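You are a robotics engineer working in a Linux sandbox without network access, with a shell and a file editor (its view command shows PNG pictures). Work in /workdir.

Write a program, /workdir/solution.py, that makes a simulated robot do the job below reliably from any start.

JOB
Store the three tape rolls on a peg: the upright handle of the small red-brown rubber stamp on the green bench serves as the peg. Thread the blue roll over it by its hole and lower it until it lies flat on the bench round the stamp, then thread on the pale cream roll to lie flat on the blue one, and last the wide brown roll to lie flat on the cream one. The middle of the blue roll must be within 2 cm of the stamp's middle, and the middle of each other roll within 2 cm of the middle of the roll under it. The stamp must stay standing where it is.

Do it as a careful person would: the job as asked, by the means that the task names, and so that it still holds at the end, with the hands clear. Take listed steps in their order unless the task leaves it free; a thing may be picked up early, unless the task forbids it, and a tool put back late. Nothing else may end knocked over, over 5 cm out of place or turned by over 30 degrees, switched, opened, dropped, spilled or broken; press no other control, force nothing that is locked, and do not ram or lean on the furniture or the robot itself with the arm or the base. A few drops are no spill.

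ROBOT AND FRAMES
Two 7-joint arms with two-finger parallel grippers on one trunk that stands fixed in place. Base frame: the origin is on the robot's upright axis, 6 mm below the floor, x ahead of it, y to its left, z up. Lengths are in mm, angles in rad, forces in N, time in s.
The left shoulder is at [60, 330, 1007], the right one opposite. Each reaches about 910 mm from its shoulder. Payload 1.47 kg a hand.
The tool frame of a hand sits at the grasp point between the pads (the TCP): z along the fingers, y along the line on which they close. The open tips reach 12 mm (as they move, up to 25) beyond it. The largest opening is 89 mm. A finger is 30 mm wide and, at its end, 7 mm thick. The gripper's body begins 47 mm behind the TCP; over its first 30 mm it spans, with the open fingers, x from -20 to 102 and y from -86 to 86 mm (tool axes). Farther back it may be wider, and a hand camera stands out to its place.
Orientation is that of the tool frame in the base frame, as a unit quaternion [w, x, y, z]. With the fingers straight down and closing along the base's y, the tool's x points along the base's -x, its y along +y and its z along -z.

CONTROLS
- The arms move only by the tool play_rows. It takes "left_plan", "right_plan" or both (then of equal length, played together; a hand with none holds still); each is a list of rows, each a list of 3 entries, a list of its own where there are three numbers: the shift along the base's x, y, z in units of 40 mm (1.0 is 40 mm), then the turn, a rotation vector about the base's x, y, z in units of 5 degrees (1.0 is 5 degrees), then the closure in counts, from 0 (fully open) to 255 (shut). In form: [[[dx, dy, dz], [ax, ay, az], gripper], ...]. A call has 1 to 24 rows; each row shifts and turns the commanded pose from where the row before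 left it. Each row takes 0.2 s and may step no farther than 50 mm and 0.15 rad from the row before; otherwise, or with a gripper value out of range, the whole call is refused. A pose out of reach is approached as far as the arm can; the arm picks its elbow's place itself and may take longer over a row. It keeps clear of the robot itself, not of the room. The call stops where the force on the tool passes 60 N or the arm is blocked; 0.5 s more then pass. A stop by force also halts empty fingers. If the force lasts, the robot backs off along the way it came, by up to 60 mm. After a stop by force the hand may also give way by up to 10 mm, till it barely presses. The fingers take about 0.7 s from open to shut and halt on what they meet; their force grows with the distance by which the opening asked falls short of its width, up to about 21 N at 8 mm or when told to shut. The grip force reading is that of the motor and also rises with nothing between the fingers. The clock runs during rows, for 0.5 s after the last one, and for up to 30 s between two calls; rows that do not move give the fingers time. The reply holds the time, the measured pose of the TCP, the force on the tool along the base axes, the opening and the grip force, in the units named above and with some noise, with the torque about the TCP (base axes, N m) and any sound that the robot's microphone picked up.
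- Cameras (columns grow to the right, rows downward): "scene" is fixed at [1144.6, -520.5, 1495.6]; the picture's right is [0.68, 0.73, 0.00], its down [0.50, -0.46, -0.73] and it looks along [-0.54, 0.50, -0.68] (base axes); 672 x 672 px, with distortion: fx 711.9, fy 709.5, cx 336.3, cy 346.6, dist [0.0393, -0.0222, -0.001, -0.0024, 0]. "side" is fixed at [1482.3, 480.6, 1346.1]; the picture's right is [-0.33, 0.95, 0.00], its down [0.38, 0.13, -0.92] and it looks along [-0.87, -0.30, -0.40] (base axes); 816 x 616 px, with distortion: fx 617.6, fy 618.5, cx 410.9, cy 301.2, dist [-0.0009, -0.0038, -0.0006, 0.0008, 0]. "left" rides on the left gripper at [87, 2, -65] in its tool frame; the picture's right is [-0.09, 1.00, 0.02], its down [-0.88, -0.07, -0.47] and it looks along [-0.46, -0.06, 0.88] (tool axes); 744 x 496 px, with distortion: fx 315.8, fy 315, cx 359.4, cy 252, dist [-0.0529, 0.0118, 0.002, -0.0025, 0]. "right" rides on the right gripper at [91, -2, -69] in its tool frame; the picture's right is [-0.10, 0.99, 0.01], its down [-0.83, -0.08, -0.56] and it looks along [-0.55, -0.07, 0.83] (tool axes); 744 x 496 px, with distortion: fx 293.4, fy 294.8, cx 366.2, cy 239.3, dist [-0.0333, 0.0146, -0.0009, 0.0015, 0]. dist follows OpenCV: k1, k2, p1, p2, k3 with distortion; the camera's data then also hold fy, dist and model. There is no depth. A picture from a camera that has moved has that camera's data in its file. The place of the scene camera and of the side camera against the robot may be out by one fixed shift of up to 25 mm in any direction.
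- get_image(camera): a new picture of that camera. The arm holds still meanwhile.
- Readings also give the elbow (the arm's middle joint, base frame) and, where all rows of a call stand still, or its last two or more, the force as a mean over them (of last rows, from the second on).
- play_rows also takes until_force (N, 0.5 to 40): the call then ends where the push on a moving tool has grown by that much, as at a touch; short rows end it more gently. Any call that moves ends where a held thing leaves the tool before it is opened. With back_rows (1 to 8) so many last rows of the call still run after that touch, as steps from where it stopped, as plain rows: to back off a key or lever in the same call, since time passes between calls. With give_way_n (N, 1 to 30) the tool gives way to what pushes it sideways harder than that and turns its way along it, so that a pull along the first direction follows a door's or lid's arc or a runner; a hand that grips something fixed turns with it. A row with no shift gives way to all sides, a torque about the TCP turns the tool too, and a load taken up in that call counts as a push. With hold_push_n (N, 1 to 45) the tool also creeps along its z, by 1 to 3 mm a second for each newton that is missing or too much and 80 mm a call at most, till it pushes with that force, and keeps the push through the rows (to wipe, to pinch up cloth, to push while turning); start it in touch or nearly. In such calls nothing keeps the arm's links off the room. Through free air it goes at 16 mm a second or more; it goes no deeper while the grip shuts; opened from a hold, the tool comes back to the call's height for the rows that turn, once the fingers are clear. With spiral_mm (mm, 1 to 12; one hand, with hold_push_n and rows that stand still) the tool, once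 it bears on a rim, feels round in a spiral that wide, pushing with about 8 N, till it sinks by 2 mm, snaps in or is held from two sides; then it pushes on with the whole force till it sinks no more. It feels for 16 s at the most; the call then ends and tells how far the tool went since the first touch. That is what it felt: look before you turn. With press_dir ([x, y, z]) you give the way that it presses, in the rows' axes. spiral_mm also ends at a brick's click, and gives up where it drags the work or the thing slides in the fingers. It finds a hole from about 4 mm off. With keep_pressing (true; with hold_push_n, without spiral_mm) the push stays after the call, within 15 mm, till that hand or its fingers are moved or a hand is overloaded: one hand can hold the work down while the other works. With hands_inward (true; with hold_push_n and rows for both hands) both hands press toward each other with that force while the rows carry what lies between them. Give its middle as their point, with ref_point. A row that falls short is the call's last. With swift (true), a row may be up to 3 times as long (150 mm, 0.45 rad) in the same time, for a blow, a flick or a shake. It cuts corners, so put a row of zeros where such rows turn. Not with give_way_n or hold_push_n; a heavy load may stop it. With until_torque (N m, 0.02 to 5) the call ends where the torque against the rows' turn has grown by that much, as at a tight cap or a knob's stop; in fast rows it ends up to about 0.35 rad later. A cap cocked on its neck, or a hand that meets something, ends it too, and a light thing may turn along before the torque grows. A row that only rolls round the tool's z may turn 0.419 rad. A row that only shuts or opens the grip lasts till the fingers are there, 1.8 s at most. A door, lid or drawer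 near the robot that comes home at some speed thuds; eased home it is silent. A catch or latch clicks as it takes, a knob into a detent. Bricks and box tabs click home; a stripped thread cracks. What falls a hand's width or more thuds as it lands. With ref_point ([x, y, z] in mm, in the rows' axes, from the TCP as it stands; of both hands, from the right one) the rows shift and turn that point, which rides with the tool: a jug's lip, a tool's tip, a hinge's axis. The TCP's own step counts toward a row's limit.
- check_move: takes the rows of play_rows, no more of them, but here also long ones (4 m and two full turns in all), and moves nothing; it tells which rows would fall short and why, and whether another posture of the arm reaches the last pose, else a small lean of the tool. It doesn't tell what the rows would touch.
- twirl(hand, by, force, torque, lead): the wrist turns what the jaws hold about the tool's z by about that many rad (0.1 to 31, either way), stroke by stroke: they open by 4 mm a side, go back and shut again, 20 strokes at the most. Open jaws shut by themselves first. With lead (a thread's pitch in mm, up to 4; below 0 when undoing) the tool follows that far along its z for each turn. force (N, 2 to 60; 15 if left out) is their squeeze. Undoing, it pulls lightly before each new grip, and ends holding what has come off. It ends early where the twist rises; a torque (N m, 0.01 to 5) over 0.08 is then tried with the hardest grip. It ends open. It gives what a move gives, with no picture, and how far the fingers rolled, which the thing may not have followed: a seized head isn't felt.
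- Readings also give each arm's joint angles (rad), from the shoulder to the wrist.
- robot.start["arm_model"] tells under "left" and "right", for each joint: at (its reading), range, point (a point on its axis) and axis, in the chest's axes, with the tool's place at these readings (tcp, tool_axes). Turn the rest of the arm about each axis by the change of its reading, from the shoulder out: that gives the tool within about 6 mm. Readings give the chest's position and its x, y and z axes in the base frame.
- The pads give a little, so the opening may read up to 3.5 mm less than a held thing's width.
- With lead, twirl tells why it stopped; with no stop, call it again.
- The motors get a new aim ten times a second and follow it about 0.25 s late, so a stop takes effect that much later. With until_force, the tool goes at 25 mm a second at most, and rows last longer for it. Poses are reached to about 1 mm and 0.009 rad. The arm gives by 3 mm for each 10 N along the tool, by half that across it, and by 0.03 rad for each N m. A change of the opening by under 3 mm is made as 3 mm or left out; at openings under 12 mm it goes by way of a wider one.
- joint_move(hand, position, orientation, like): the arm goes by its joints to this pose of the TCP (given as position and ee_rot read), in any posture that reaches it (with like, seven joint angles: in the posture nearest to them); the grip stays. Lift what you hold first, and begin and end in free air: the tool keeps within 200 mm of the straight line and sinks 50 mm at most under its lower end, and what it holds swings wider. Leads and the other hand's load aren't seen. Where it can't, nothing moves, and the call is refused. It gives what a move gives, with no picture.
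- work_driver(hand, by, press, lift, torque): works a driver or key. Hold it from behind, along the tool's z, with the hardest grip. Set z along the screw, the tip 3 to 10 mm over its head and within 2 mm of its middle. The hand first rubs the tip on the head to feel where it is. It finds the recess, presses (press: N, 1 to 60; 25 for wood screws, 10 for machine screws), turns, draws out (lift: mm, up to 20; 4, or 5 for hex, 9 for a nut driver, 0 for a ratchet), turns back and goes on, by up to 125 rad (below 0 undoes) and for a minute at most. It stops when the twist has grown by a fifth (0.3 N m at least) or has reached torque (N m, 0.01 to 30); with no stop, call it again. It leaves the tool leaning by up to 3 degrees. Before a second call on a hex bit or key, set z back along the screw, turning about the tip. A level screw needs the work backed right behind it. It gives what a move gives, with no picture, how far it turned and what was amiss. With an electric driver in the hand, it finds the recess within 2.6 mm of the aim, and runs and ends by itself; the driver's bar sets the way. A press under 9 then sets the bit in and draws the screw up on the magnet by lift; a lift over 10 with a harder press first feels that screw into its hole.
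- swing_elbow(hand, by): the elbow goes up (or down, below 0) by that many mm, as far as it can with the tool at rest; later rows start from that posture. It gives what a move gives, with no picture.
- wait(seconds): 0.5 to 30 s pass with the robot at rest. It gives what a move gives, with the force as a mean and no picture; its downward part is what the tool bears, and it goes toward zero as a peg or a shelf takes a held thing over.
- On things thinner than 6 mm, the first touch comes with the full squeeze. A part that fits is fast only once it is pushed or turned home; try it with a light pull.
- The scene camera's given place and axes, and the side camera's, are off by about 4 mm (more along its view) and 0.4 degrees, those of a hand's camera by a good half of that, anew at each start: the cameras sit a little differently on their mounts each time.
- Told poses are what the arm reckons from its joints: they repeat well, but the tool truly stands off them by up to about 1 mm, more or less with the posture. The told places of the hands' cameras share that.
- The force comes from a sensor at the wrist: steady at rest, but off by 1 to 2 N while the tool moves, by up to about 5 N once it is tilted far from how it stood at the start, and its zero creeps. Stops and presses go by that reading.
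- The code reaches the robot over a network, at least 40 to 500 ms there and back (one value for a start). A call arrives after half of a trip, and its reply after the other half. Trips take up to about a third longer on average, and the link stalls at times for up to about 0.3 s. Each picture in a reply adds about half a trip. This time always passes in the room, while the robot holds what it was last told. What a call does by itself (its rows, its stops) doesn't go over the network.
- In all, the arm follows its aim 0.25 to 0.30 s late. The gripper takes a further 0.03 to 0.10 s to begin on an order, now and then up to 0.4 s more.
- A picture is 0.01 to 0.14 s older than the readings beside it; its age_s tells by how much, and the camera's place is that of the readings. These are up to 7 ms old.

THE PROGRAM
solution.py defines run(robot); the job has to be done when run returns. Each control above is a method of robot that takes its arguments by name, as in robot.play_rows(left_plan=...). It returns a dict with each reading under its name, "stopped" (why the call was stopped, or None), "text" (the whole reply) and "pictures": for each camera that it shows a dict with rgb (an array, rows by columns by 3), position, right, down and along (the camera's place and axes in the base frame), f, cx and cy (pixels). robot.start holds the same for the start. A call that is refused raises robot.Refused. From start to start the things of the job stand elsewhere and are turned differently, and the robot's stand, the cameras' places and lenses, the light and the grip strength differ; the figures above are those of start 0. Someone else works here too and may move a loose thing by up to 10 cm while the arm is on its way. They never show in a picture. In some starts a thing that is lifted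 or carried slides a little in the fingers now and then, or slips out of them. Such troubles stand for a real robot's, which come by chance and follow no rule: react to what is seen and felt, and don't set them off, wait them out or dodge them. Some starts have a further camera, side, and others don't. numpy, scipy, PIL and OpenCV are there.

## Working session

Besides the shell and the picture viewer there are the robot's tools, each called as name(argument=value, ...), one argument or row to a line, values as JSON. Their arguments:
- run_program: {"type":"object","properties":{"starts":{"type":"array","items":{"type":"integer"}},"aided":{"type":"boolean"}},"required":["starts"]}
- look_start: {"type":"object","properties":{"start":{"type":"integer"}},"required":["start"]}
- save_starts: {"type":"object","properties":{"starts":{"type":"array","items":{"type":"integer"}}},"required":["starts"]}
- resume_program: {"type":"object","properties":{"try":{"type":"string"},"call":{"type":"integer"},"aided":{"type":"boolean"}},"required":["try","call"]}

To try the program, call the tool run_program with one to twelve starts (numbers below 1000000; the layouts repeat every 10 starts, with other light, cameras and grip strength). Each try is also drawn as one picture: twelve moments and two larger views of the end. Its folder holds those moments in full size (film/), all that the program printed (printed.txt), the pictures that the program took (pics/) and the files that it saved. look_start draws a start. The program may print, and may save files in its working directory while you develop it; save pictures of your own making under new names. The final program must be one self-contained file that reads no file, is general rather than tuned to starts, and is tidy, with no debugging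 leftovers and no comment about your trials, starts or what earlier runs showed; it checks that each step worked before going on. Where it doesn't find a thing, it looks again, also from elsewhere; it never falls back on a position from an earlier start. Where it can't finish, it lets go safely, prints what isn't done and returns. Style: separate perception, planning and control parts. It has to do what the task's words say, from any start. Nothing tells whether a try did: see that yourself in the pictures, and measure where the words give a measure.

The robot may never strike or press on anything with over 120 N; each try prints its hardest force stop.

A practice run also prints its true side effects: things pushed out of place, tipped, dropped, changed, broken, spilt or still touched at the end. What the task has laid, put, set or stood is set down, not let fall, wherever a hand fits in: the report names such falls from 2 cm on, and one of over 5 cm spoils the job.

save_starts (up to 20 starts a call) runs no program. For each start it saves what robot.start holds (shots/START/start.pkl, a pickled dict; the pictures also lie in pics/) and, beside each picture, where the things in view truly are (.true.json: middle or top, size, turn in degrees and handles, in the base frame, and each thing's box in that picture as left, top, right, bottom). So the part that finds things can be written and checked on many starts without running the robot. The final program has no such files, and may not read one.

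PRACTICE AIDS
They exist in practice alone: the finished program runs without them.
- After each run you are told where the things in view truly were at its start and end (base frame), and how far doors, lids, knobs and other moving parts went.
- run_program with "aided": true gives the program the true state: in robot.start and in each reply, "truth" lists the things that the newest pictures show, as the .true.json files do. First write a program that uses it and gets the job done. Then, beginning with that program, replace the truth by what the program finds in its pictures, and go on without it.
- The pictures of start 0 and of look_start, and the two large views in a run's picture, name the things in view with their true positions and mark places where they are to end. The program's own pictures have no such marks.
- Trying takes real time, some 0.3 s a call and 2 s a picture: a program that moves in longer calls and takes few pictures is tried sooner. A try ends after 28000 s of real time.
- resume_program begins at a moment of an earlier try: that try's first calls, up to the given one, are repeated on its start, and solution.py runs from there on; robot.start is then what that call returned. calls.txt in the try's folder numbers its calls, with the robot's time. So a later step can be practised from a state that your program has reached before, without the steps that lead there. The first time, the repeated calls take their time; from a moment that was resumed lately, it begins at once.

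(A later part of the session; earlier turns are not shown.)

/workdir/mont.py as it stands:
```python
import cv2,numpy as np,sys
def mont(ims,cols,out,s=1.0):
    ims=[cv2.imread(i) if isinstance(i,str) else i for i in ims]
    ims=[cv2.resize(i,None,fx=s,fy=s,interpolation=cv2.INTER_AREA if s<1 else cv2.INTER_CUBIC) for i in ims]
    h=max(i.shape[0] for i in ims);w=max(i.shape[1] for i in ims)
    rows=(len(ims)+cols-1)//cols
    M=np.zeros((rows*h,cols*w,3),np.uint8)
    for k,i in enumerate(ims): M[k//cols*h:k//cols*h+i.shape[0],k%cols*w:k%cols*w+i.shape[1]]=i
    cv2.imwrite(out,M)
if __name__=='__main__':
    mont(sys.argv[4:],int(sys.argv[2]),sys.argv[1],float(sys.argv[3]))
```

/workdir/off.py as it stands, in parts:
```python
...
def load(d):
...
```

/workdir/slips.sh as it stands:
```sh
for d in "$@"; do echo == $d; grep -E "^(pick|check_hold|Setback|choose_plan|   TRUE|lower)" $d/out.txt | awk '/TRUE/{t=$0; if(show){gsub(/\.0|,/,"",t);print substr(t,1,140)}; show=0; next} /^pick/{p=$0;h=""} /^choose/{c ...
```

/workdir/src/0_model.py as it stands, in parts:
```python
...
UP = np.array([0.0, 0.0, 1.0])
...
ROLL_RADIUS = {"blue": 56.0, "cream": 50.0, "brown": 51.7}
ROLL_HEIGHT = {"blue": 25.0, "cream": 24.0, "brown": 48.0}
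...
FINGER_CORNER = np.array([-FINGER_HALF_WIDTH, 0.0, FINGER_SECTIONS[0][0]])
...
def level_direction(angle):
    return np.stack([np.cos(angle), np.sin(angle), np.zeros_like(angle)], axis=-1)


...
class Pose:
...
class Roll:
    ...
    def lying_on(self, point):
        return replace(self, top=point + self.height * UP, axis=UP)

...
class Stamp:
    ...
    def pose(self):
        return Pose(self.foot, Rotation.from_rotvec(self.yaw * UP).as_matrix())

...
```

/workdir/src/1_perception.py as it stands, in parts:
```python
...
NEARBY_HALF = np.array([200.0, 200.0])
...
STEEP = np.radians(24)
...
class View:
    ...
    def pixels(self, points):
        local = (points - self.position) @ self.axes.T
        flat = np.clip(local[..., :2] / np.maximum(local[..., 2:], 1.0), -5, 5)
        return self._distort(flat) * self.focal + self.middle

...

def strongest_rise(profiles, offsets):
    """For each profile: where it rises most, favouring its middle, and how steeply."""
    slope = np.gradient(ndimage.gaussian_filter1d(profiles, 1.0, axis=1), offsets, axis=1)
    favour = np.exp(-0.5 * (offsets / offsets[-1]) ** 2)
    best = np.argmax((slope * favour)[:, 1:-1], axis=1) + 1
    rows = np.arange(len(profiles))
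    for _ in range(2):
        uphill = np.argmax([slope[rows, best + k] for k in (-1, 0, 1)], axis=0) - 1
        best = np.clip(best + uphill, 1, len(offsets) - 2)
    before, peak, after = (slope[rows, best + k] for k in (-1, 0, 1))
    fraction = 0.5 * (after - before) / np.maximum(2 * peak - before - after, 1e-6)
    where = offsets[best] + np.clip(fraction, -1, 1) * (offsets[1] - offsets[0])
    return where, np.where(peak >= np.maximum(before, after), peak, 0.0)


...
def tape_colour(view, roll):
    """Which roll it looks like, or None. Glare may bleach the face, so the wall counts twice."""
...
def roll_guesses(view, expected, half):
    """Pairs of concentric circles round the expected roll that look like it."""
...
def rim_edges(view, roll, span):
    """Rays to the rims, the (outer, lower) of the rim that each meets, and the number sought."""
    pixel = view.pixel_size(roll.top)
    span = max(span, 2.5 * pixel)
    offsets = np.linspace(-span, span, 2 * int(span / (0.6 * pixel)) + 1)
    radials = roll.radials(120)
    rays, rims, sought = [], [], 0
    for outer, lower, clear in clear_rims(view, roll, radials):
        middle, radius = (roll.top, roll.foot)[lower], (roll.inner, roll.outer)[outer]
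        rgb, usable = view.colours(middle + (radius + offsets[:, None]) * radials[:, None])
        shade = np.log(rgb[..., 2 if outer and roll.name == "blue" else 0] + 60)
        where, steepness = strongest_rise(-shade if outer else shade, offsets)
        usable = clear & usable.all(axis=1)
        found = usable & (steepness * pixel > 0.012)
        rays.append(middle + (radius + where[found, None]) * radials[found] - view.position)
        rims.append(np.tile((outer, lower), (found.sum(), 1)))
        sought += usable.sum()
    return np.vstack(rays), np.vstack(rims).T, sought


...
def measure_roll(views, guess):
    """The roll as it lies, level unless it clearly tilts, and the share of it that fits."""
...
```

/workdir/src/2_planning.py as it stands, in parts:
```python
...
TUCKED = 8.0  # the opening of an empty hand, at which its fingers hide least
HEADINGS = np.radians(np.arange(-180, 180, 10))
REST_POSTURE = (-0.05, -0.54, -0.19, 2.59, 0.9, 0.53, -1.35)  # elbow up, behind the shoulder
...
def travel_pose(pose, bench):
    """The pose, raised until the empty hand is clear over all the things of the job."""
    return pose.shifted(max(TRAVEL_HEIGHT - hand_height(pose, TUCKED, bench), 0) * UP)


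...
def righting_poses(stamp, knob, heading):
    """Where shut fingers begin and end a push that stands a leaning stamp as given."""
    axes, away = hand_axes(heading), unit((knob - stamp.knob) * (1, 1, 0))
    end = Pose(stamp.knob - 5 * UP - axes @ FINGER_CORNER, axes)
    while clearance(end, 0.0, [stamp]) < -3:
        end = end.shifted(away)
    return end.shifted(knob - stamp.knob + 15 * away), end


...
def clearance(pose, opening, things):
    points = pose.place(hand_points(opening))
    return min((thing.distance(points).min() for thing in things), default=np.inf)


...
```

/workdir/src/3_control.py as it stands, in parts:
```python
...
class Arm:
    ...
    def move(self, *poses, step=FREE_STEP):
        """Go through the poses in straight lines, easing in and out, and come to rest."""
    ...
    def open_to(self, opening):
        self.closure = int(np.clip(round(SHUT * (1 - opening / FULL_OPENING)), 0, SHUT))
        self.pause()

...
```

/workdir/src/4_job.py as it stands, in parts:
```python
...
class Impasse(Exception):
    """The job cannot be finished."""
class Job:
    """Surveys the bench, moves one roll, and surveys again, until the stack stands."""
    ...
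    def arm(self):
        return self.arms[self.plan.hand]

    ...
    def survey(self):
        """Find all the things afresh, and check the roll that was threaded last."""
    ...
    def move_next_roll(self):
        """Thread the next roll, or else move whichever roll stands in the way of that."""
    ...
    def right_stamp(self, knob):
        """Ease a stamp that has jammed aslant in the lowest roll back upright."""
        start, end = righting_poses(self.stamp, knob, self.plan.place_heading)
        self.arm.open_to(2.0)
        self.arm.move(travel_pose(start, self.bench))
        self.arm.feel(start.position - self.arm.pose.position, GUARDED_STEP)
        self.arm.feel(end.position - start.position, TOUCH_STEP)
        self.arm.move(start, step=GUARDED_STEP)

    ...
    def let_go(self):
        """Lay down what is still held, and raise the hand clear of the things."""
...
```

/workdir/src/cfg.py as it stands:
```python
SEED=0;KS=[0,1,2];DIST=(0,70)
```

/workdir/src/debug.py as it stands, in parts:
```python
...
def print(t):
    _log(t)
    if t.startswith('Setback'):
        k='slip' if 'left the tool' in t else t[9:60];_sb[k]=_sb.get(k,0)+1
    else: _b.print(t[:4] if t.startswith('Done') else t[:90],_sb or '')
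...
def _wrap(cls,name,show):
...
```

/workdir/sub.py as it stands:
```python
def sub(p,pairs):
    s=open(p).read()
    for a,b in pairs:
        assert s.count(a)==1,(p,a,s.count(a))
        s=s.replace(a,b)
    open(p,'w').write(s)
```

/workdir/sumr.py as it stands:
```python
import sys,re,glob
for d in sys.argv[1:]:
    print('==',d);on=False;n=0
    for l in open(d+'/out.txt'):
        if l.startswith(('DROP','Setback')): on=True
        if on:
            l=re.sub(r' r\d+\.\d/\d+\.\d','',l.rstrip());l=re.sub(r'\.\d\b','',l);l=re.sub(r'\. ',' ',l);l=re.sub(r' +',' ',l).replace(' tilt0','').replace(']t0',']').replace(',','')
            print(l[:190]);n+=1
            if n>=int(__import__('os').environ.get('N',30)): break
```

run_program(
  starts=[4,5,9,14,15,16,17,18,19,23,25,26],
  aided=true,
)

```text
start 4: the program ran to its end; ended at 280 s after 188 calls; force stops 0; side effects: none; picture: runs/014_start4/film.png
truly, at the start (base frame, mm): masking tape middle [780.0, 87.0, 771.0], turned -179.0 degrees; bench back top [734.0, 152.0, 758.0], turned 87.0 degrees; clear tape roll middle [765.0, -314.0, 770.0], turned 42.0 degrees; brown tape roll middle [818.0, 266.0, 782.0], turned 81.0 degrees; rubber stamp middle [779.0, -30.0, 797.0], turned 87.0 degrees
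truly, at the end (base frame, mm): masking tape middle [780.0, -31.0, 771.0], turned 171.0 degrees; bench back top [734.0, 152.0, 758.0], turned 87.0 degrees; clear tape roll middle [779.0, -34.0, 795.0], turned 91.0 degrees; brown tape roll middle [780.0, -31.0, 831.0], turned 19.0 degrees; rubber stamp middle [779.0, -30.0, 797.0], turned 87.0 degrees
truly, parts that move: kitchen scale tare button slides from 0 (shut) to 2 (open) mm: -0 at the start, -0 to -0 on the way, -0 at the end
Done {'drop brown 63': 1}

start 5: the program ran to its end; ended at 156 s after 102 calls; force stops 0; side effects: stamp tipped; stamp was pushed out of place; picture: runs/014_start5/film.png
truly, at the start (base frame, mm): masking tape middle [744.0, 72.0, 769.0], turned -60.0 degrees; bench back top [654.0, 153.0, 757.0], turned 89.0 degrees; clear tape roll middle [653.0, -300.0, 769.0], turned 137.0 degrees; brown tape roll middle [576.0, 276.0, 781.0], turned 75.0 degrees; rubber stamp middle [604.0, -103.0, 796.0], turned 89.0 degrees
truly, at the end (base frame, mm): masking tape middle [617.0, 41.0, 769.0], turned -68.0 degrees; bench back top [654.0, 153.0, 757.0], turned 89.0 degrees; clear tape roll middle [653.0, -300.0, 769.0], turned 137.0 degrees; brown tape roll middle [576.0, 276.0, 781.0], turned 75.0 degrees; rubber stamp middle [550.0, -104.0, 772.0], turned 91.0 degrees
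Not done: the stamp is not seen standing. Not on the peg: blue, cream, brown. {'drop blue 28': 1}

start 9: the program ran to its end; ended at 219 s after 156 calls; force stops 0; side effects: masking tape was let fall 4 cm into its place; picture: runs/014_start9/film.png
truly, at the start (base frame, mm): masking tape middle [800.0, 101.0, 780.0], turned -82.0 degrees; bench back top [743.0, 86.0, 767.0], turned 86.0 degrees; clear tape roll middle [729.0, -320.0, 779.0], turned -157.0 degrees; brown tape roll middle [704.0, 280.0, 791.0], turned 25.0 degrees; rubber stamp middle [675.0, -119.0, 806.0], turned 86.0 degrees
truly, at the end (base frame, mm): masking tape middle [687.0, -125.0, 780.0], turned -68.0 degrees; bench back top [743.0, 86.0, 767.0], turned 86.0 degrees; clear tape roll middle [685.0, -125.0, 804.0], turned -141.0 degrees; brown tape roll middle [686.0, -124.0, 840.0], turned -4.0 degrees; rubber stamp middle [686.0, -124.0, 806.0], turned 105.0 degrees
truly, parts that move: kitchen scale tare button slides from 0 (shut) to 2 (open) mm: -0 at the start, -0 to -0 on the way, -0 at the end
Done {'drop blue 19': 1}

start 14: the program ran to its end; ended at 344 s after 230 calls; force stops 0; side effects: none; picture: runs/014_start14/film.png
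truly, at the start (base frame, mm): masking tape middle [780.0, 87.0, 771.0], turned -179.0 degrees; bench back top [734.0, 151.0, 758.0], turned 87.0 degrees; clear tape roll middle [765.0, -314.0, 770.0], turned 42.0 degrees; brown tape roll middle [818.0, 266.0, 782.0], turned 81.0 degrees; rubber stamp middle [779.0, -30.0, 797.0], turned 87.0 degrees
truly, at the end (base frame, mm): masking tape middle [779.0, -32.0, 771.0], turned 171.0 degrees; bench back top [734.0, 151.0, 758.0], turned 87.0 degrees; clear tape roll middle [779.0, -31.0, 795.0], turned 73.0 degrees; brown tape roll middle [777.0, -31.0, 831.0], turned -24.0 degrees; rubber stamp middle [779.0, -30.0, 797.0], turned 87.0 degrees
truly, parts that move: kitchen scale tare button slides from 0 (shut) to 2 (open) mm: -0 at the start, -0 to -0 on the way, -0 at the end
Done {'drop brown 50': 1, 'the cream roll does not lie true': 1}

start 15: the program ran to its end; ended at 309 s after 188 calls; force stops 0; side effects: none; picture: runs/014_start15/film.png
truly, at the start (base frame, mm): masking tape middle [744.0, 72.0, 769.0], turned -60.0 degrees; bench back top [654.0, 153.0, 757.0], turned 89.0 degrees; clear tape roll middle [653.0, -300.0, 769.0], turned 137.0 degrees; brown tape roll middle [576.0, 276.0, 781.0], turned 75.0 degrees; rubber stamp middle [604.0, -103.0, 796.0], turned 89.0 degrees
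truly, at the end (base frame, mm): masking tape middle [603.0, -104.0, 769.0], turned -67.0 degrees; bench back top [654.0, 153.0, 757.0], turned 89.0 degrees; clear tape roll middle [604.0, -107.0, 794.0], turned -178.0 degrees; brown tape roll middle [605.0, -103.0, 830.0], turned 70.0 degrees; rubber stamp middle [604.0, -103.0, 796.0], turned 89.0 degrees
truly, parts that move: kitchen scale tare button slides from 0 (shut) to 2 (open) mm: -0 at the start, -0 to -0 on the way, -0 at the end
Done {'drop brown 54': 1}

start 16: the program ran to its end; ended at 441 s after 267 calls; force stops 0; side effects: none; picture: runs/014_start16/film.png
truly, at the start (base frame, mm): masking tape middle [639.0, 155.0, 773.0], turned -95.0 degrees; bench back top [675.0, 61.0, 761.0], turned 86.0 degrees; clear tape roll middle [587.0, -285.0, 773.0], turned 73.0 degrees; brown tape roll middle [804.0, 243.0, 785.0], turned 35.0 degrees; rubber stamp middle [749.0, -183.0, 800.0], turned 86.0 degrees
truly, at the end (base frame, mm): masking tape middle [748.0, -183.0, 773.0], turned -83.0 degrees; bench back top [675.0, 61.0, 761.0], turned 86.0 degrees; clear tape roll middle [749.0, -183.0, 798.0], turned -148.0 degrees; brown tape roll middle [750.0, -183.0, 834.0], turned 33.0 degrees; rubber stamp middle [749.0, -183.0, 800.0], turned 86.0 degrees; kitchen scale middle [846.0, -416.0, 770.0], turned 48.0 degrees
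truly, parts that move: kitchen scale tare button slides from 0 (shut) to 2 (open) mm: -0 at the start, -0 to -0 on the way, -0 at the end
Done {'slip': 3, 'drop cream 35': 1}

start 17: the program ran to its end; ended at 704 s after 450 calls; force stops 0; side effects: none; picture: runs/014_start17/film.png
truly, at the start (base frame, mm): masking tape middle [713.0, 40.0, 766.0], turned 26.0 degrees; bench back top [731.0, 71.0, 753.0], turned 83.0 degrees; clear tape roll middle [610.0, -327.0, 765.0], turned 61.0 degrees; brown tape roll middle [743.0, 179.0, 777.0], turned 172.0 degrees; rubber stamp middle [744.0, -121.0, 792.0], turned 83.0 degrees
truly, at the end (base frame, mm): masking tape middle [746.0, -122.0, 766.0], turned 22.0 degrees; bench back top [731.0, 71.0, 753.0], turned 83.0 degrees; clear tape roll middle [751.0, -125.0, 790.0], turned 96.0 degrees; brown tape roll middle [751.0, -124.0, 826.0], turned 137.0 degrees; rubber stamp middle [749.0, -125.0, 792.0], turned 83.0 degrees
truly, parts that move: kitchen scale tare button slides from 0 (shut) to 2 (open) mm: -0 at the start, -0 to -0 on the way, -0 at the end
Done {'drop brown 7': 1, 'the stamp was leaning': 11, 'the cream roll does not lie true': 1}

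start 18: the program ran to its end; ended at 370 s after 233 calls; force stops 0; side effects: none; picture: runs/014_start18/film.png
truly, at the start (base frame, mm): masking tape middle [610.0, 70.0, 780.0], turned 142.0 degrees; bench back top [680.0, 102.0, 768.0], turned 87.0 degrees; clear tape roll middle [638.0, -312.0, 780.0], turned 28.0 degrees; brown tape roll middle [700.0, 260.0, 792.0], turned -178.0 degrees; rubber stamp middle [634.0, -95.0, 807.0], turned 87.0 degrees
truly, at the end (base frame, mm): masking tape middle [634.0, -96.0, 780.0], turned 126.0 degrees; bench back top [680.0, 102.0, 768.0], turned 87.0 degrees; clear tape roll middle [633.0, -96.0, 805.0], turned 54.0 degrees; brown tape roll middle [634.0, -95.0, 841.0], turned 179.0 degrees; rubber stamp middle [634.0, -95.0, 807.0], turned 87.0 degrees
truly, parts that move: kitchen scale tare button slides from 0 (shut) to 2 (open) mm: -0 at the start, -0 to -0 on the way, -0 at the end
Done {'slip': 4}

start 19: the program ran to its end; ended at 256 s after 162 calls; force stops 0; side effects: tape pale tipped; picture: runs/014_start19/film.png
truly, at the start (base frame, mm): masking tape middle [800.0, 101.0, 780.0], turned -82.0 degrees; bench back top [743.0, 86.0, 767.0], turned 86.0 degrees; clear tape roll middle [729.0, -320.0, 779.0], turned -157.0 degrees; brown tape roll middle [704.0, 280.0, 791.0], turned 25.0 degrees; rubber stamp middle [675.0, -119.0, 806.0], turned 86.0 degrees
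truly, at the end (base frame, mm): masking tape middle [675.0, -120.0, 780.0], turned -108.0 degrees; bench back top [743.0, 86.0, 767.0], turned 86.0 degrees; clear tape roll middle [675.0, -119.0, 804.0], turned -171.0 degrees; brown tape roll middle [675.0, -120.0, 840.0], turned -8.0 degrees; rubber stamp middle [675.0, -119.0, 806.0], turned 86.0 degrees
truly, parts that move: kitchen scale tare button slides from 0 (shut) to 2 (open) mm: -0 at the start, -0 to -0 on the way, -0 at the end
Done {'drop cream 43': 1}

start 23: the program ran to its end; ended at 235 s after 158 calls; force stops 0; side effects: none; picture: runs/014_start23/film.png
truly, at the start (base frame, mm): masking tape middle [613.0, 155.0, 773.0], turned -104.0 degrees; bench back top [677.0, 103.0, 761.0], turned 87.0 degrees; clear tape roll middle [595.0, -242.0, 773.0], turned 54.0 degrees; brown tape roll middle [616.0, 314.0, 785.0], turned -105.0 degrees; rubber stamp middle [680.0, -54.0, 800.0], turned 87.0 degrees
truly, at the end (base frame, mm): masking tape middle [680.0, -55.0, 773.0], turned -117.0 degrees; bench back top [677.0, 103.0, 761.0], turned 87.0 degrees; clear tape roll middle [680.0, -54.0, 798.0], turned 67.0 degrees; brown tape roll middle [681.0, -54.0, 834.0], turned -137.0 degrees; rubber stamp middle [680.0, -54.0, 800.0], turned 87.0 degrees
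truly, parts that move: kitchen scale tare button slides from 0 (shut) to 2 (open) mm: -0 at the start, -0 to -0 on the way, -0 at the end
Done {'slip': 1}

start 25: the program ran to its end; ended at 448 s after 277 calls; force stops 0; side effects: none; picture: runs/014_start25/film.png
truly, at the start (base frame, mm): masking tape middle [744.0, 72.0, 769.0], turned -60.0 degrees; bench back top [654.0, 153.0, 757.0], turned 89.0 degrees; clear tape roll middle [653.0, -300.0, 769.0], turned 137.0 degrees; brown tape roll middle [576.0, 276.0, 781.0], turned 75.0 degrees; rubber stamp middle [604.0, -103.0, 796.0], turned 89.0 degrees; kitchen scale middle [894.0, -351.0, 766.0], turned 85.0 degrees; oil pad middle [892.0, -150.0, 767.0], turned 118.0 degrees
truly, at the end (base frame, mm): masking tape middle [603.0, -104.0, 769.0], turned -72.0 degrees; bench back top [654.0, 153.0, 757.0], turned 89.0 degrees; clear tape roll middle [603.0, -104.0, 794.0], turned 166.0 degrees; brown tape roll middle [604.0, -104.0, 830.0], turned 130.0 degrees; rubber stamp middle [604.0, -103.0, 796.0], turned 89.0 degrees
truly, parts that move: kitchen scale tare button slides from 0 (shut) to 2 (open) mm: -0 at the start, -0 to -0 on the way, -0 at the end
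Done {'drop brown 45': 1, 'the brown roll is not seen where it was': 5}

start 26: the program ran to its end; ended at 228 s after 162 calls; force stops 0; side effects: none; picture: runs/014_start26/film.png
truly, at the start (base frame, mm): masking tape middle [639.0, 155.0, 773.0], turned -95.0 degrees; bench back top [675.0, 61.0, 761.0], turned 86.0 degrees; clear tape roll middle [587.0, -285.0, 773.0], turned 73.0 degrees; brown tape roll middle [804.0, 243.0, 785.0], turned 35.0 degrees; rubber stamp middle [749.0, -183.0, 800.0], turned 86.0 degrees
truly, at the end (base frame, mm): masking tape middle [750.0, -184.0, 773.0], turned -102.0 degrees; bench back top [675.0, 61.0, 761.0], turned 86.0 degrees; clear tape roll middle [748.0, -184.0, 798.0], turned 63.0 degrees; brown tape roll middle [748.0, -184.0, 834.0], turned 34.0 degrees; rubber stamp middle [748.0, -183.0, 800.0], turned 86.0 degrees; kitchen scale middle [846.0, -416.0, 770.0], turned 48.0 degrees
truly, parts that move: kitchen scale tare button slides from 0 (shut) to 2 (open) mm: -0 at the start, -0 to -0 on the way, -0 at the end
Done {'drop cream 64': 1}
```

```bash
cd /workdir && N=75 python3 sumr.py runs/014_start17 | grep -v "^survey" | cut -c1-120 | head -58; N=26 python3 sumr.py runs/014_start25 | sed 's/stamp.*cream[^b]*//'; sh slips.sh runs/014_start{16,18,23} | cut -c1-120
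```

```text
== runs/014_start17
DROP 2 6.560897814743627 16.84030568246405
Setback: drop brown 7
 TRUE blue[743 -121 766] cream[749 -132 790] brown[740 -69 807]t49 stamp[745 -106 805]t53y84
choose_plan True left 1 -40 -80 28 [680 25 752]
inspect_roll brown[736 -50 821] tilt49@97
pick 202 [703 -67 843] 19 [ 0 -1 -0]
check_hold brown[679 27 903] tilt2 19
lower 213 False [-63 143 -31]
lower 216 True [-63 143 -48 ]
 TRUE blue[744 -121 766] cream[750 -132 790] brown[681 21 777] stamp[749 -113 800]t23y90
choose_plan True right -1 90 80 28 [ 743 -118 801]
Setback: the stamp was leaning
 TRUE blue[744 -121 766] cream[750 -132 790] brown[681 21 777] stamp[750 -115 800]t23y84
choose_plan True left 1 -80 -80 28 [ 743 -118 804]
Setback: the stamp was leaning
 TRUE blue[744 -121 766] cream[750 -132 790] brown[681 21 777] stamp[746 -116 801]t20y83
choose_plan True right 1 80 70 28 [ 743 -118 801]
Setback: the stamp was leaning
 TRUE blue[744 -121 766] cream[750 -132 790] brown[681 21 777] stamp[746 -116 801]t20y83
choose_plan True right -1 70 60 28 [ 743 -118 804 ]
Setback: the stamp was leaning
 TRUE blue[744 -121 766] cream[750 -132 790] brown[681 21 777] stamp[750 -115 800]t22y82
choose_plan True left -1 -80 -60 28 [ 743 -118 803]
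Setback: the stamp was leaning
 TRUE blue[744 -122 766] cream[750 -133 790] brown[681 21 777] stamp[750 -116 800]t22y81
choose_plan True left 1 -100 -80 28 [ 743 -118 801]
Setback: the stamp was leaning
 TRUE blue[744 -122 766] cream[750 -133 790] brown[681 21 777] stamp[752 -116 800]t22y79
choose_plan True right 1 80 50 28 [ 743 -118 801]
Setback: the stamp was leaning
 TRUE blue[745 -121 766] cream[751 -132 790] brown[681 21 777] stamp[754 -115 800]t22y77
choose_plan True right -1 110 80 28 [ 743 -118 803]
Setback: the stamp was leaning
 TRUE blue[745 -121 766] cream[751 -132 790] brown[681 21 777] stamp[754 -115 800]t22y77
choose_plan True left 1 -60 -60 28 [ 743 -118 804]
Setback: the stamp was leaning
 TRUE blue[745 -121 766] cream[751 -131 790] brown[681 21 777] stamp[742 -117 800]t22y79
choose_plan True left -1 -60 -60 28 [ 743 -118 801]
Setback: the cream roll does not lie true
 TRUE blue[745 -121 766] cream[751 -131 790] brown[681 21 777] stamp[742 -117 800]t22y79
choose_plan True right 1 60 70 7 [ 743 -118 777]
Setback: the stamp was leaning
 TRUE blue[745 -121 766] cream[751 -131 790] brown[681 21 777] stamp[741 -117 800]t22y81
choose_plan True right 1 40 50 7 [ 743 -118 780 ]
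Setback: the stamp was leaning
 TRUE blue[746 -122 766] cream[751 -131 790] brown[681 21 777] stamp[749 -125 792]y83
choose_plan True right 1 60 70 7 [ 743 -118 781]
inspect_stack stamp[ 749 -122 755] yaw82 s1.01 [ 749 -122 780]
inspect_roll cream[ 751 -129 804 ]
pick 632 [ 784 -155 811] 16 [-0 0 2]
check_hold cream[ 752 -127 818] tilt1 16
lower 638 True [0 0 1]
 TRUE blue[746 -122 766] cream[751 -125 790] brown[681 21 777] stamp[749 -125 792]y83
choose_plan True right 1 80 70 28 [ 749 -122 804]
inspect_stack stamp[ 749 -122 755] yaw82 s1.01 [ 749 -122 804]
inspect_roll brown[680 22 804]
pick 672 [721 11 808] 20 [-0 0 2]
== runs/014_start25
DROP 2 44.72273668213642 18.07301402833256
Setback: drop brown 45
survey 16 ['blue' 'cream'] brown[601 -3 813] tilt90@-97
 TRUE blue[603 -104 769] cream[603 -104 794] brown[608 21 809]t90 stamp[604 -103 796]y89
can_follow False
can_follow False
choose_plan True left 1 10 0 28 [605 55 761]
Setback: the brown roll is not seen where it was
survey 23 ['blue' 'cream'] brown[601 -3 813] tilt90@-97
 TRUE blue[603 -104 769] cream[603 -104 794] brown[608 21 809]t90 stamp[604 -103 796]y89
can_follow False
can_follow False
choose_plan True left 1 -10 0 28 [605 55 761]
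Setback: the brown roll is not seen where it was
survey 29 ['blue' 'cream'] brown[606 44 813] tilt90@88
 TRUE blue[603 -104 769] cream[603 -104 794] brown[608 21 809]t90 stamp[604 -103 796]y89
can_follow False
choose_plan True left 1 30 -70 28 [620 100 761]
Setback: the brown roll is not seen where it was
survey 35 ['blue' 'cream'] brown[606 44 813] tilt90@88
 TRUE blue[603 -104 769] cream[603 -104 794] brown[608 21 809]t90 stamp[604 -103 796]y89
can_follow False
choose_plan True left -1 100 -60 28 [620 100 761]
Setback: the brown roll is not seen where it was
survey 41 ['blue' 'cream'] brown[606 44 813] tilt90@88
 TRUE blue[603 -104 769] cream[603 -104 794] brown[608 21 809]t90 stamp[604 -103 796]y89
== runs/014_start16
left 1 -80 278   stopped in row 5 (left hand): the held 
   TRUE blue[623 151 773]t0 cream[587 -285 773]t0 brown[804 243 785]t0 stamp[749 -183 800]t0y86
left 1 -80 279  | bl tilt0.8 20.3  stopped in row 11 (left hand): the held
   TRUE blue[708 -67 773]t0 cream[587 -285 773]t0 brown[804 243 785]t0 stamp[749 -183 800]t0y86
left 1 -90 278   stopped in row 6 (left hand): the held 
   TRUE blue[693 -64 773]t0 cream[587 -285 773]t0 brown[804 243 785]t0 stamp[749 -183 800]t0y86
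right -1 60 50  | cr tilt2.5 15.7  drop cream 35
   TRUE blue[749 -183 773]t0 cream[713 -214 808]t55 brown[804 243 785]t0 stamp[749 -183 800]t0y86
== runs/014_start18
right -1 60 80   stopped in row 6 (right hand): the held
   TRUE blue[634 -96 780]t0 cream[637 -311 780]t0 brown[700 260 792]t0 stamp[634 -95 807]t0y87
left 1 -70 -90   stopped in row 6 (left hand): the held 
   TRUE blue[634 -96 780]t0 cream[634 -96 805]t0 brown[684 258 792]t0 stamp[634 -95 807]t0y87
left 1 -70 -90   stopped in row 5 (left hand): the held 
   TRUE blue[634 -96 780]t0 cream[634 -96 805]t0 brown[683 263 792]t0 stamp[634 -95 807]t0y87
left 1 -70 -90   stopped in row 5 (left hand): the held 
   TRUE blue[634 -96 780]t0 cream[634 -96 805]t0 brown[678 265 792]t0 stamp[634 -95 807]t0y87
== runs/014_start23
left -1 -60 -80   stopped in row 5 (left hand): the held 
   TRUE blue[680 -55 773]t0 cream[679 -54 798]t0 brown[625 323 785]t0 stamp[680 -54 800]t0y87
```

```bash
cd /workdir && cat > t9.py <<'E'
from off import *
import mont
ims=[]
L=load('runs/014_start25')
idx=[i for i,e in enumerate(L) if e['tag']=='inspect_roll' and e['truth']['brown']['tilt']>80]
for i in idx:
    e=L[i];v=e['view'];ax=level_direction(np.radians(86.))
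    if ax@(e['cam']-[608,21,809])<0: ax=-ax
    T=Roll('brown',np.array([606,21,812])+24*ax,37.5,51.7,ax)
    g=roll_guesses(v,T,NEARBY_HALF);r,sh=measure_roll([v],T)
    print(i,e['opening'],[(round(float(a),2),b.top-T.top,round(measure_roll([v],b)[1],2)) for a,b in g],tape_colour(v,T),r.top-T.top,r.axis,round(sh,2))
    im=cv2.imread(e['f'])
    rays,_,_=rim_edges(v,r,1.2)
    for p in v.pixels(v.position+rays): cv2.circle(im,tuple(p.astype(int)),1,(0,255,255),-1)
    ims.append(im[100:,150:600])
mont.mont(ims,4,'v/a.png',0.85)
E
python3 t9.py
```

```text
37 8.0 [(0.75, array([4.73, 4.77, 0.29]), np.float64(0.77)), (0.31, array([ 67.8 ,  30.02, 126.62]), np.float64(0.19))] brown [5.12 2.97 0.1 ] [0.11 0.99 0.  ] 0.77
38 47.9 [(0.53, array([4.67, 3.6 , 0.71]), np.float64(0.3)), (0.3, array([124.21,   7.12,  57.01]), np.float64(0.2)), (0.31, array([218.87, -61.07, 170.45]), np.float64(0.15))] brown [ 1.99  2.91 -2.87] [ 0.04  1.   -0.08] 0.3
43 8.4 [(0.74, array([2.51, 4.95, 1.07]), np.float64(0.85)), (0.25, array([202.08, -63.43, 113.22]), np.float64(0.26))] brown [4.41 2.33 0.15] [ 0.11  0.99 -0.  ] 0.85
44 47.1 [(0.51, array([ 5.8 , -2.78, -1.01]), np.float64(0.28)), (0.28, array([104.56,  19.56,  51.43]), np.float64(0.19)), (0.28, array([210.32, -60.6 , 171.43]), np.float64(0.19))] brown [ 4.61  8.6  -0.27] [ 0.14  0.98 -0.12] 0.28
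49 8.7 [(0.76, array([4.58, 4.65, 0.31]), np.float64(0.78))] brown [ 5.24  3.14 -0.51] [0.11 0.99 0.  ] 0.78
50 47.9 [(0.56, array([ 6.82,  3.46, -1.55]), np.float64(0.33)), (0.28, array([139.7 ,   6.05,  51.69]), np.float64(0.19))] brown [ 2.78  4.31 -2.09] [ 0.03  1.   -0.07] 0.37
55 7.6 [(0.77, array([ 3.72,  4.75, -1.6 ]), np.float64(0.76))] brown [ 5.29  3.95 -2.87] [0.11 0.99 0.02] 0.76
56 47.5 [(0.52, array([ 3.1 ,  3.8 , -5.84]), np.float64(0.4))] brown [  4.01 -16.36  -1.69] [0. 0. 1.] 0.0
61 7.6 [(0.76, array([ 3.73,  4.74, -1.53]), np.float64(0.76)), (0.31, array([105.19,  26.75, 126.13]), np.float64(0.19))] brown [ 5.34  3.21 -1.96] [0.11 0.99 0.01] 0.76
62 47.5 [(0.55, array([ 6.94,  3.42, -6.02]), np.float64(0.33))] brown [0. 0. 0.] [0. 0. 1.] 0.0
67 7.6 [(0.76, array([ 0.08,  5.18, -3.36]), np.float64(0.77)), (0.26, array([209.82, -75.07,  87.08]), np.float64(0.26))] brown [ 0.57  2.89 -4.28] [0.11 0.99 0.01] 0.77
68 47.5 [(0.67, array([ 0.12,  4.18, -3.29]), np.float64(0.72)), (0.32, array([111.92,  20.72, 110.22]), np.float64(0.12))] brown [ 0.82  2.11 -4.34] [0.12 0.99 0.01] 0.73
```

View /workdir/v/a.png

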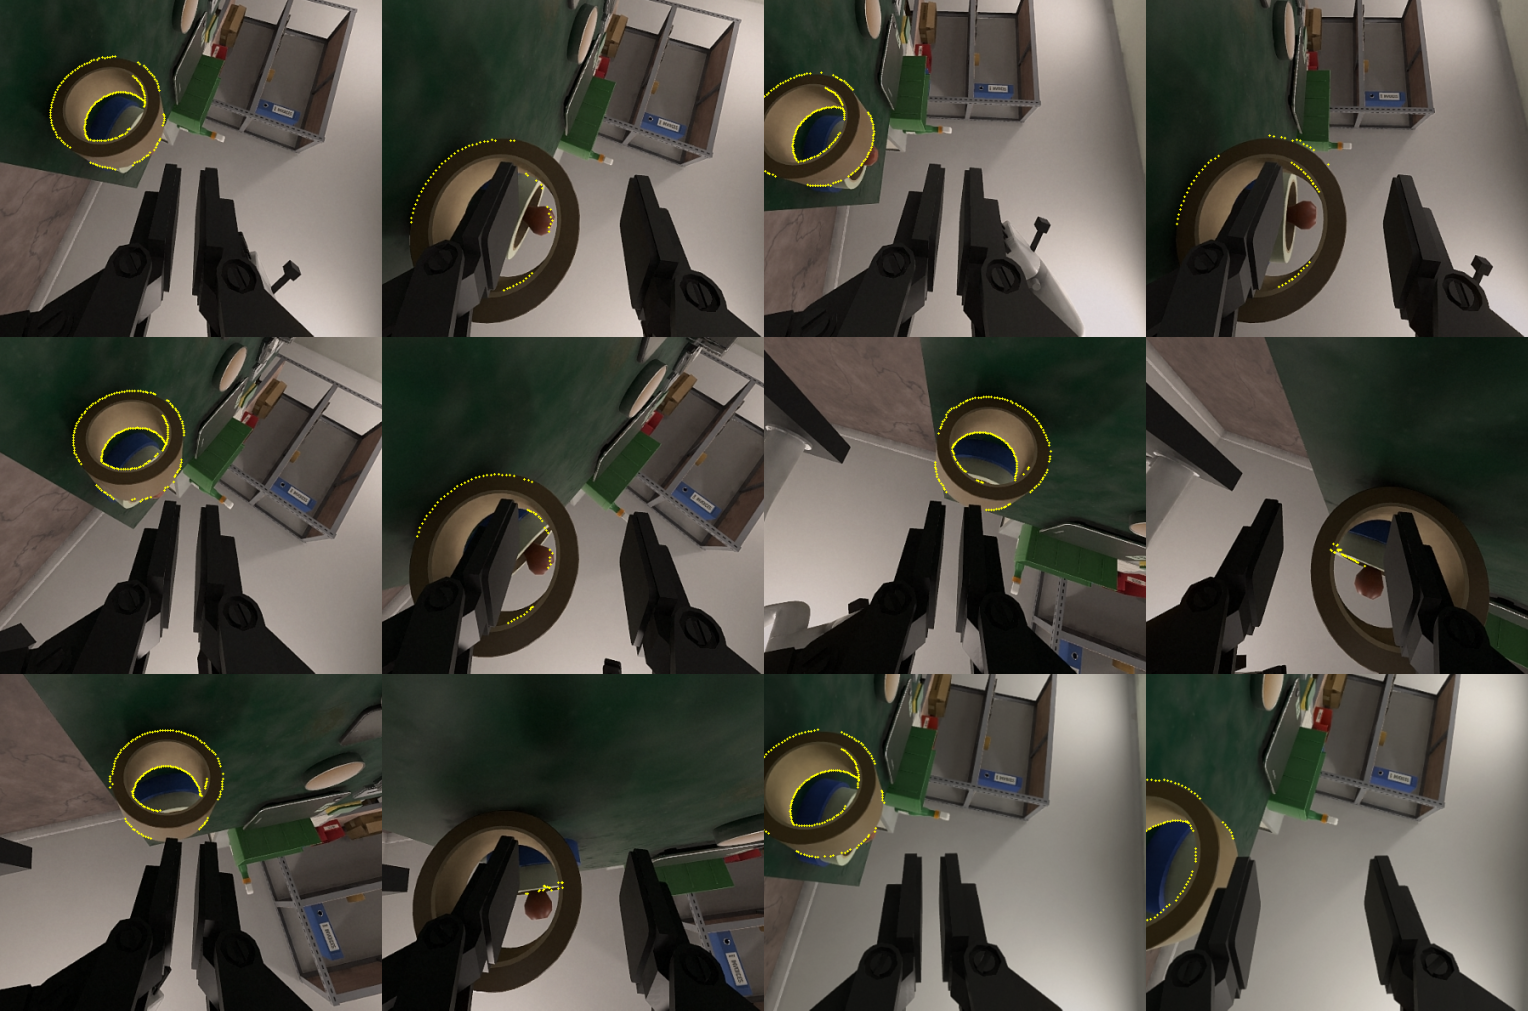

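```bash
cd /workdir && python3 - <<'E'
from sub import sub
sub('src/1_perception.py',[
('''def strongest_rise(profiles, offsets):''','''def strongest_rise(profiles, offsets, either_way=False):'''),
('''    favour = np.exp(''','''    slope = abs(slope) if either_way else slope
    favour = np.exp('''),
('''strongest_rise(-shade if outer else shade, offsets)''','''strongest_rise(-shade if outer else shade, offsets, roll.tilt > STEEP)'''),
])
sub('src/2_planning.py',[
('''    """Where shut fingers begin and end a push that stands a leaning stamp as given."""''','''    """Where the fingertips begin and end a push that stands a leaning stamp as given."""'''),
("Pose(stamp.knob - 5 * UP - axes @ FINGER_CORNER, axes)","Pose(stamp.knob - axes @ FINGER_CORNER, axes)"),
("clearance(end, 0.0, [stamp]) < -3","clearance(end, FORKED, [stamp]) < -3"),
("HEADINGS = ","FORKED = 18.0  # the opening at which the fingertips cradle the knob\nHEADINGS = "),
])
sub('src/4_job.py',[('''        self.arm.open_to(2.0)
        self.arm.move(travel_pose(start''','''        self.arm.open_to(FORKED)
        self.arm.move(travel_pose(start''')])
E
python3 t9.py | sed 's/\[(.*)\]//'; grep -n "" runs/014_start17/calls.txt | awk '$2>216 && $2<236'; cat > src/inject.py <<'E'

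# practice only: begin with a known stack
def _do(self):
    self.stamp=Stamp(np.array(STAMP,float),np.radians(83),1.0);z=0
    for n in STACK:
        self.rolls[n]=Roll(n,None,37.5,ROLL_RADIUS[n]).lying_on(self.stamp.foot+z*UP);z+=ROLL_HEIGHT[n]
    self.stacked=list(STACK)
    for a in self.arms.values(): a.open_to(TUCKED)
    for _ in range(ROUNDS):
        try:
            self.let_go();self.survey()
            if not self.loose: return
            self.move_next_roll()
        except (Setback, self.robot.Refused) as setback: print(f"Setback: {setback}")
    raise Impasse("too many setbacks")
Job.do=_do
_wrap(Arm,'feel',lambda s,r,a:[a[0],r,s.pose.position,s.reading[s.hand+'_force']])
E
echo "STAMP=(743,-118,753);STACK=ORDER[:2];ROUNDS=7" > src/cfg.py; sh build.sh src/debug.py src/cfg.py src/inject.py
```

```text
37 8.0  brown [5.13 2.95 0.2 ] [0.11 0.99 0.01] 0.87
38 47.9  brown [ 4.53  2.45 -1.04] [ 0.1   0.99 -0.02] 0.79
43 8.4  brown [4.37 2.18 0.16] [0.1  0.99 0.  ] 0.85
44 47.1  brown [ 3.96  2.39 -0.57] [ 0.1   0.99 -0.03] 0.78
49 8.7  brown [5.15 4.82 2.24] [0.11 0.99 0.03] 0.76
50 47.9  brown [ 5.01  2.65 -1.53] [ 0.09  1.   -0.02] 0.81
55 7.6  brown [ 5.19  4.   -3.02] [0.11 0.99 0.01] 0.79
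56 47.5  brown [ 4.83  3.54 -4.04] [ 0.12  0.99 -0.  ] 0.83
61 7.6  brown [ 5.51  3.31 -1.84] [0.11 0.99 0.01] 0.82
62 47.5  brown [ 5.1   2.35 -2.83] [ 0.09  1.   -0.01] 0.82
67 7.6  brown [ 0.03  5.   -1.38] [0.11 0.99 0.03] 0.71
68 47.5  brown [ 0.35  4.   -1.38] [0.11 0.99 0.04] 0.74
138:138 216.2 s play_rows
139:139 217.5 s play_rows
140:140 219.4 s play_rows
141:141 221.1 s play_rows
142:142 222.3 s play_rows
143:143 225.2 s play_rows
144:144 225.3 s get_image
145:145 226.8 s joint_move
146:146 227.0 s get_image
147:147 229.9 s play_rows
148:148 230.1 s get_image
149:149 231.6 s joint_move
150:150 231.8 s get_image
151:151 234.2 s check_move
```

resume_program(
  try="runs/014_start17",
  call=150,
  aided=true,
)

```text
start 17: the program ran to its end; ended at 448 s after 135 calls; force stops 0; side effects: none; picture: runs/015_start17/film.png
truly, at the start (base frame, mm): masking tape middle [713.0, 40.0, 766.0], turned 26.0 degrees; bench back top [731.0, 71.0, 753.0], turned 83.0 degrees; clear tape roll middle [610.0, -327.0, 765.0], turned 61.0 degrees; brown tape roll middle [743.0, 179.0, 777.0], turned 172.0 degrees; rubber stamp middle [744.0, -121.0, 792.0], turned 83.0 degrees
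truly, at the end (base frame, mm): masking tape middle [744.0, -121.0, 766.0], turned 23.0 degrees; bench back top [731.0, 71.0, 753.0], turned 83.0 degrees; clear tape roll middle [750.0, -132.0, 790.0], turned 89.0 degrees; brown tape roll middle [681.0, 21.0, 777.0], turned 150.0 degrees; rubber stamp middle [742.0, -117.0, 801.0], turned 84.0 degrees; oil pad middle [930.0, -234.0, 764.0], turned 76.0 degrees; mobile phone middle [989.0, -131.0, 758.0], turned 87.0 degrees; white polishing cloth middle [1006.0, -73.0, 763.0], its own corners [[1084.0, -73.0, 762.0], [938.0, -56.0, 763.0], [934.0, -46.0, 766.0], [1078.0, -64.0, 760.0]], 31% lying open; pen middle [1034.0, -12.0, 758.0], turned 171.0 degrees; zip bag middle [1047.0, 122.0, 769.0]
truly, parts that move: kitchen scale tare button slides from 0 (shut) to 2 (open) mm: -0 at the start, -0 to -0 on the way, -0 at the end
Not done: too many setbacks. Not on the peg: cream, brown. {'the stamp was leaning': 6, 'the cream roll does not lie true': 1}
```

```bash
cd /workdir && grep -v "^survey" runs/015_start17/out.txt | sed 's/blue.*stamp/stamp/' | head -24 | cut -c1-140; cat > t9.py <<'E'
from off import *
import mont
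L=load('runs/015_start17');ims=[]
for i in [i for i,e in enumerate(L) if e['tag']=='inspect_stack'][:6]:
    e=L[i];p=e['view'].pixels(e['T']['stamp'].top).astype(int)
    im=cv2.copyMakeBorder(cv2.imread(e['f']),100,100,100,100,0);ims.append(im[p[1]:p[1]+200,p[0]:p[0]+200])
mont.mont(ims,6,'v/a.png',1.3)
E
python3 t9.py
```

```text
   TRUE stamp[749.0, -113.0, 800.0]t23y90.0
choose_plan True right -1 90 80 28.0 [ 743. -118.  802.]
feel [  0.2  -0.5 -55.7] False [763.2 -67.5 846.7] [0.0, 0.3, 0.0]
feel [-13.2 -35.6   0. ] True [755.7 -87.  847.8] [-0.6, 1.9, 1.5]
Setback: the stamp was leaning
   TRUE stamp[749.0, -115.0, 800.0]t22y84.0
choose_plan True left 1 -80 -80 28.0 [ 743.  -118.   805.6]
feel [  0.7   0.4 -63.1] False [779.2 -60.2 841.9] [0.1, 0.0, -0.4]
feel [-18. -24.   0.] True [767.4 -75.6 841.2] [0.0, -0.2, -0.9]
Setback: the stamp was leaning
   TRUE stamp[743.0, -117.0, 801.0]t20y84.0
choose_plan True right 1 80 70 28.0 [ 743.  -118.   800.8]
feel [ -0.4  -0.4 -55.1] False [726.6 -66.4 846.1] [0.2, 0.2, 0.0]
feel [  7.4 -31.6   0. ] True [730.4 -83.  847.1] [-0.7, 1.5, 1.2]
Setback: the stamp was leaning
   TRUE stamp[743.0, -117.0, 801.0]t20y84.0
choose_plan True right -1 70 60 28.0 [ 743.  -118.   804.5]
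Setback: the cream roll does not lie true
   TRUE stamp[743.0, -117.0, 801.0]t20y84.0
choose_plan True right 1 60 50 7.0 [ 743.  -118.   780.9]
feel [  0.4  -0.4 -60.7] False [731.2 -57.6 843.5] [0.1, -0.2, 0.1]
feel [  2.9 -30.9   0. ] True [733.  -78.  844.6] [-0.4, 1.7, 1.0]
Setback: the stamp was leaning
   TRUE stamp[742.0, -117.0, 801.0]t20y84.0Traceback (most recent call last):
  File "/workdir/t9.py", line 3, in <module>
    L=load('runs/015_start17');ims=[]
  File "/workdir/off.py", line 12, in load
    G={h:white_balance(pic(d+f'/pics/000_{h}.png')) for h in HANDS}
                       ~~~^^^^^^^^^^^^^^^^^^^^^^^^
  File "/workdir/off.py", line 5, in pic
    p=json.load(open(f[:-4]+'.json'));p['rgb']=cv2.imread(f)[...,::-1].copy();return p
                ~~~~^^^^^^^^^^^^^^^^
FileNotFoundError: [Errno 2] No such file or directory: 'runs/015_start17/pics/000_left.json'
```

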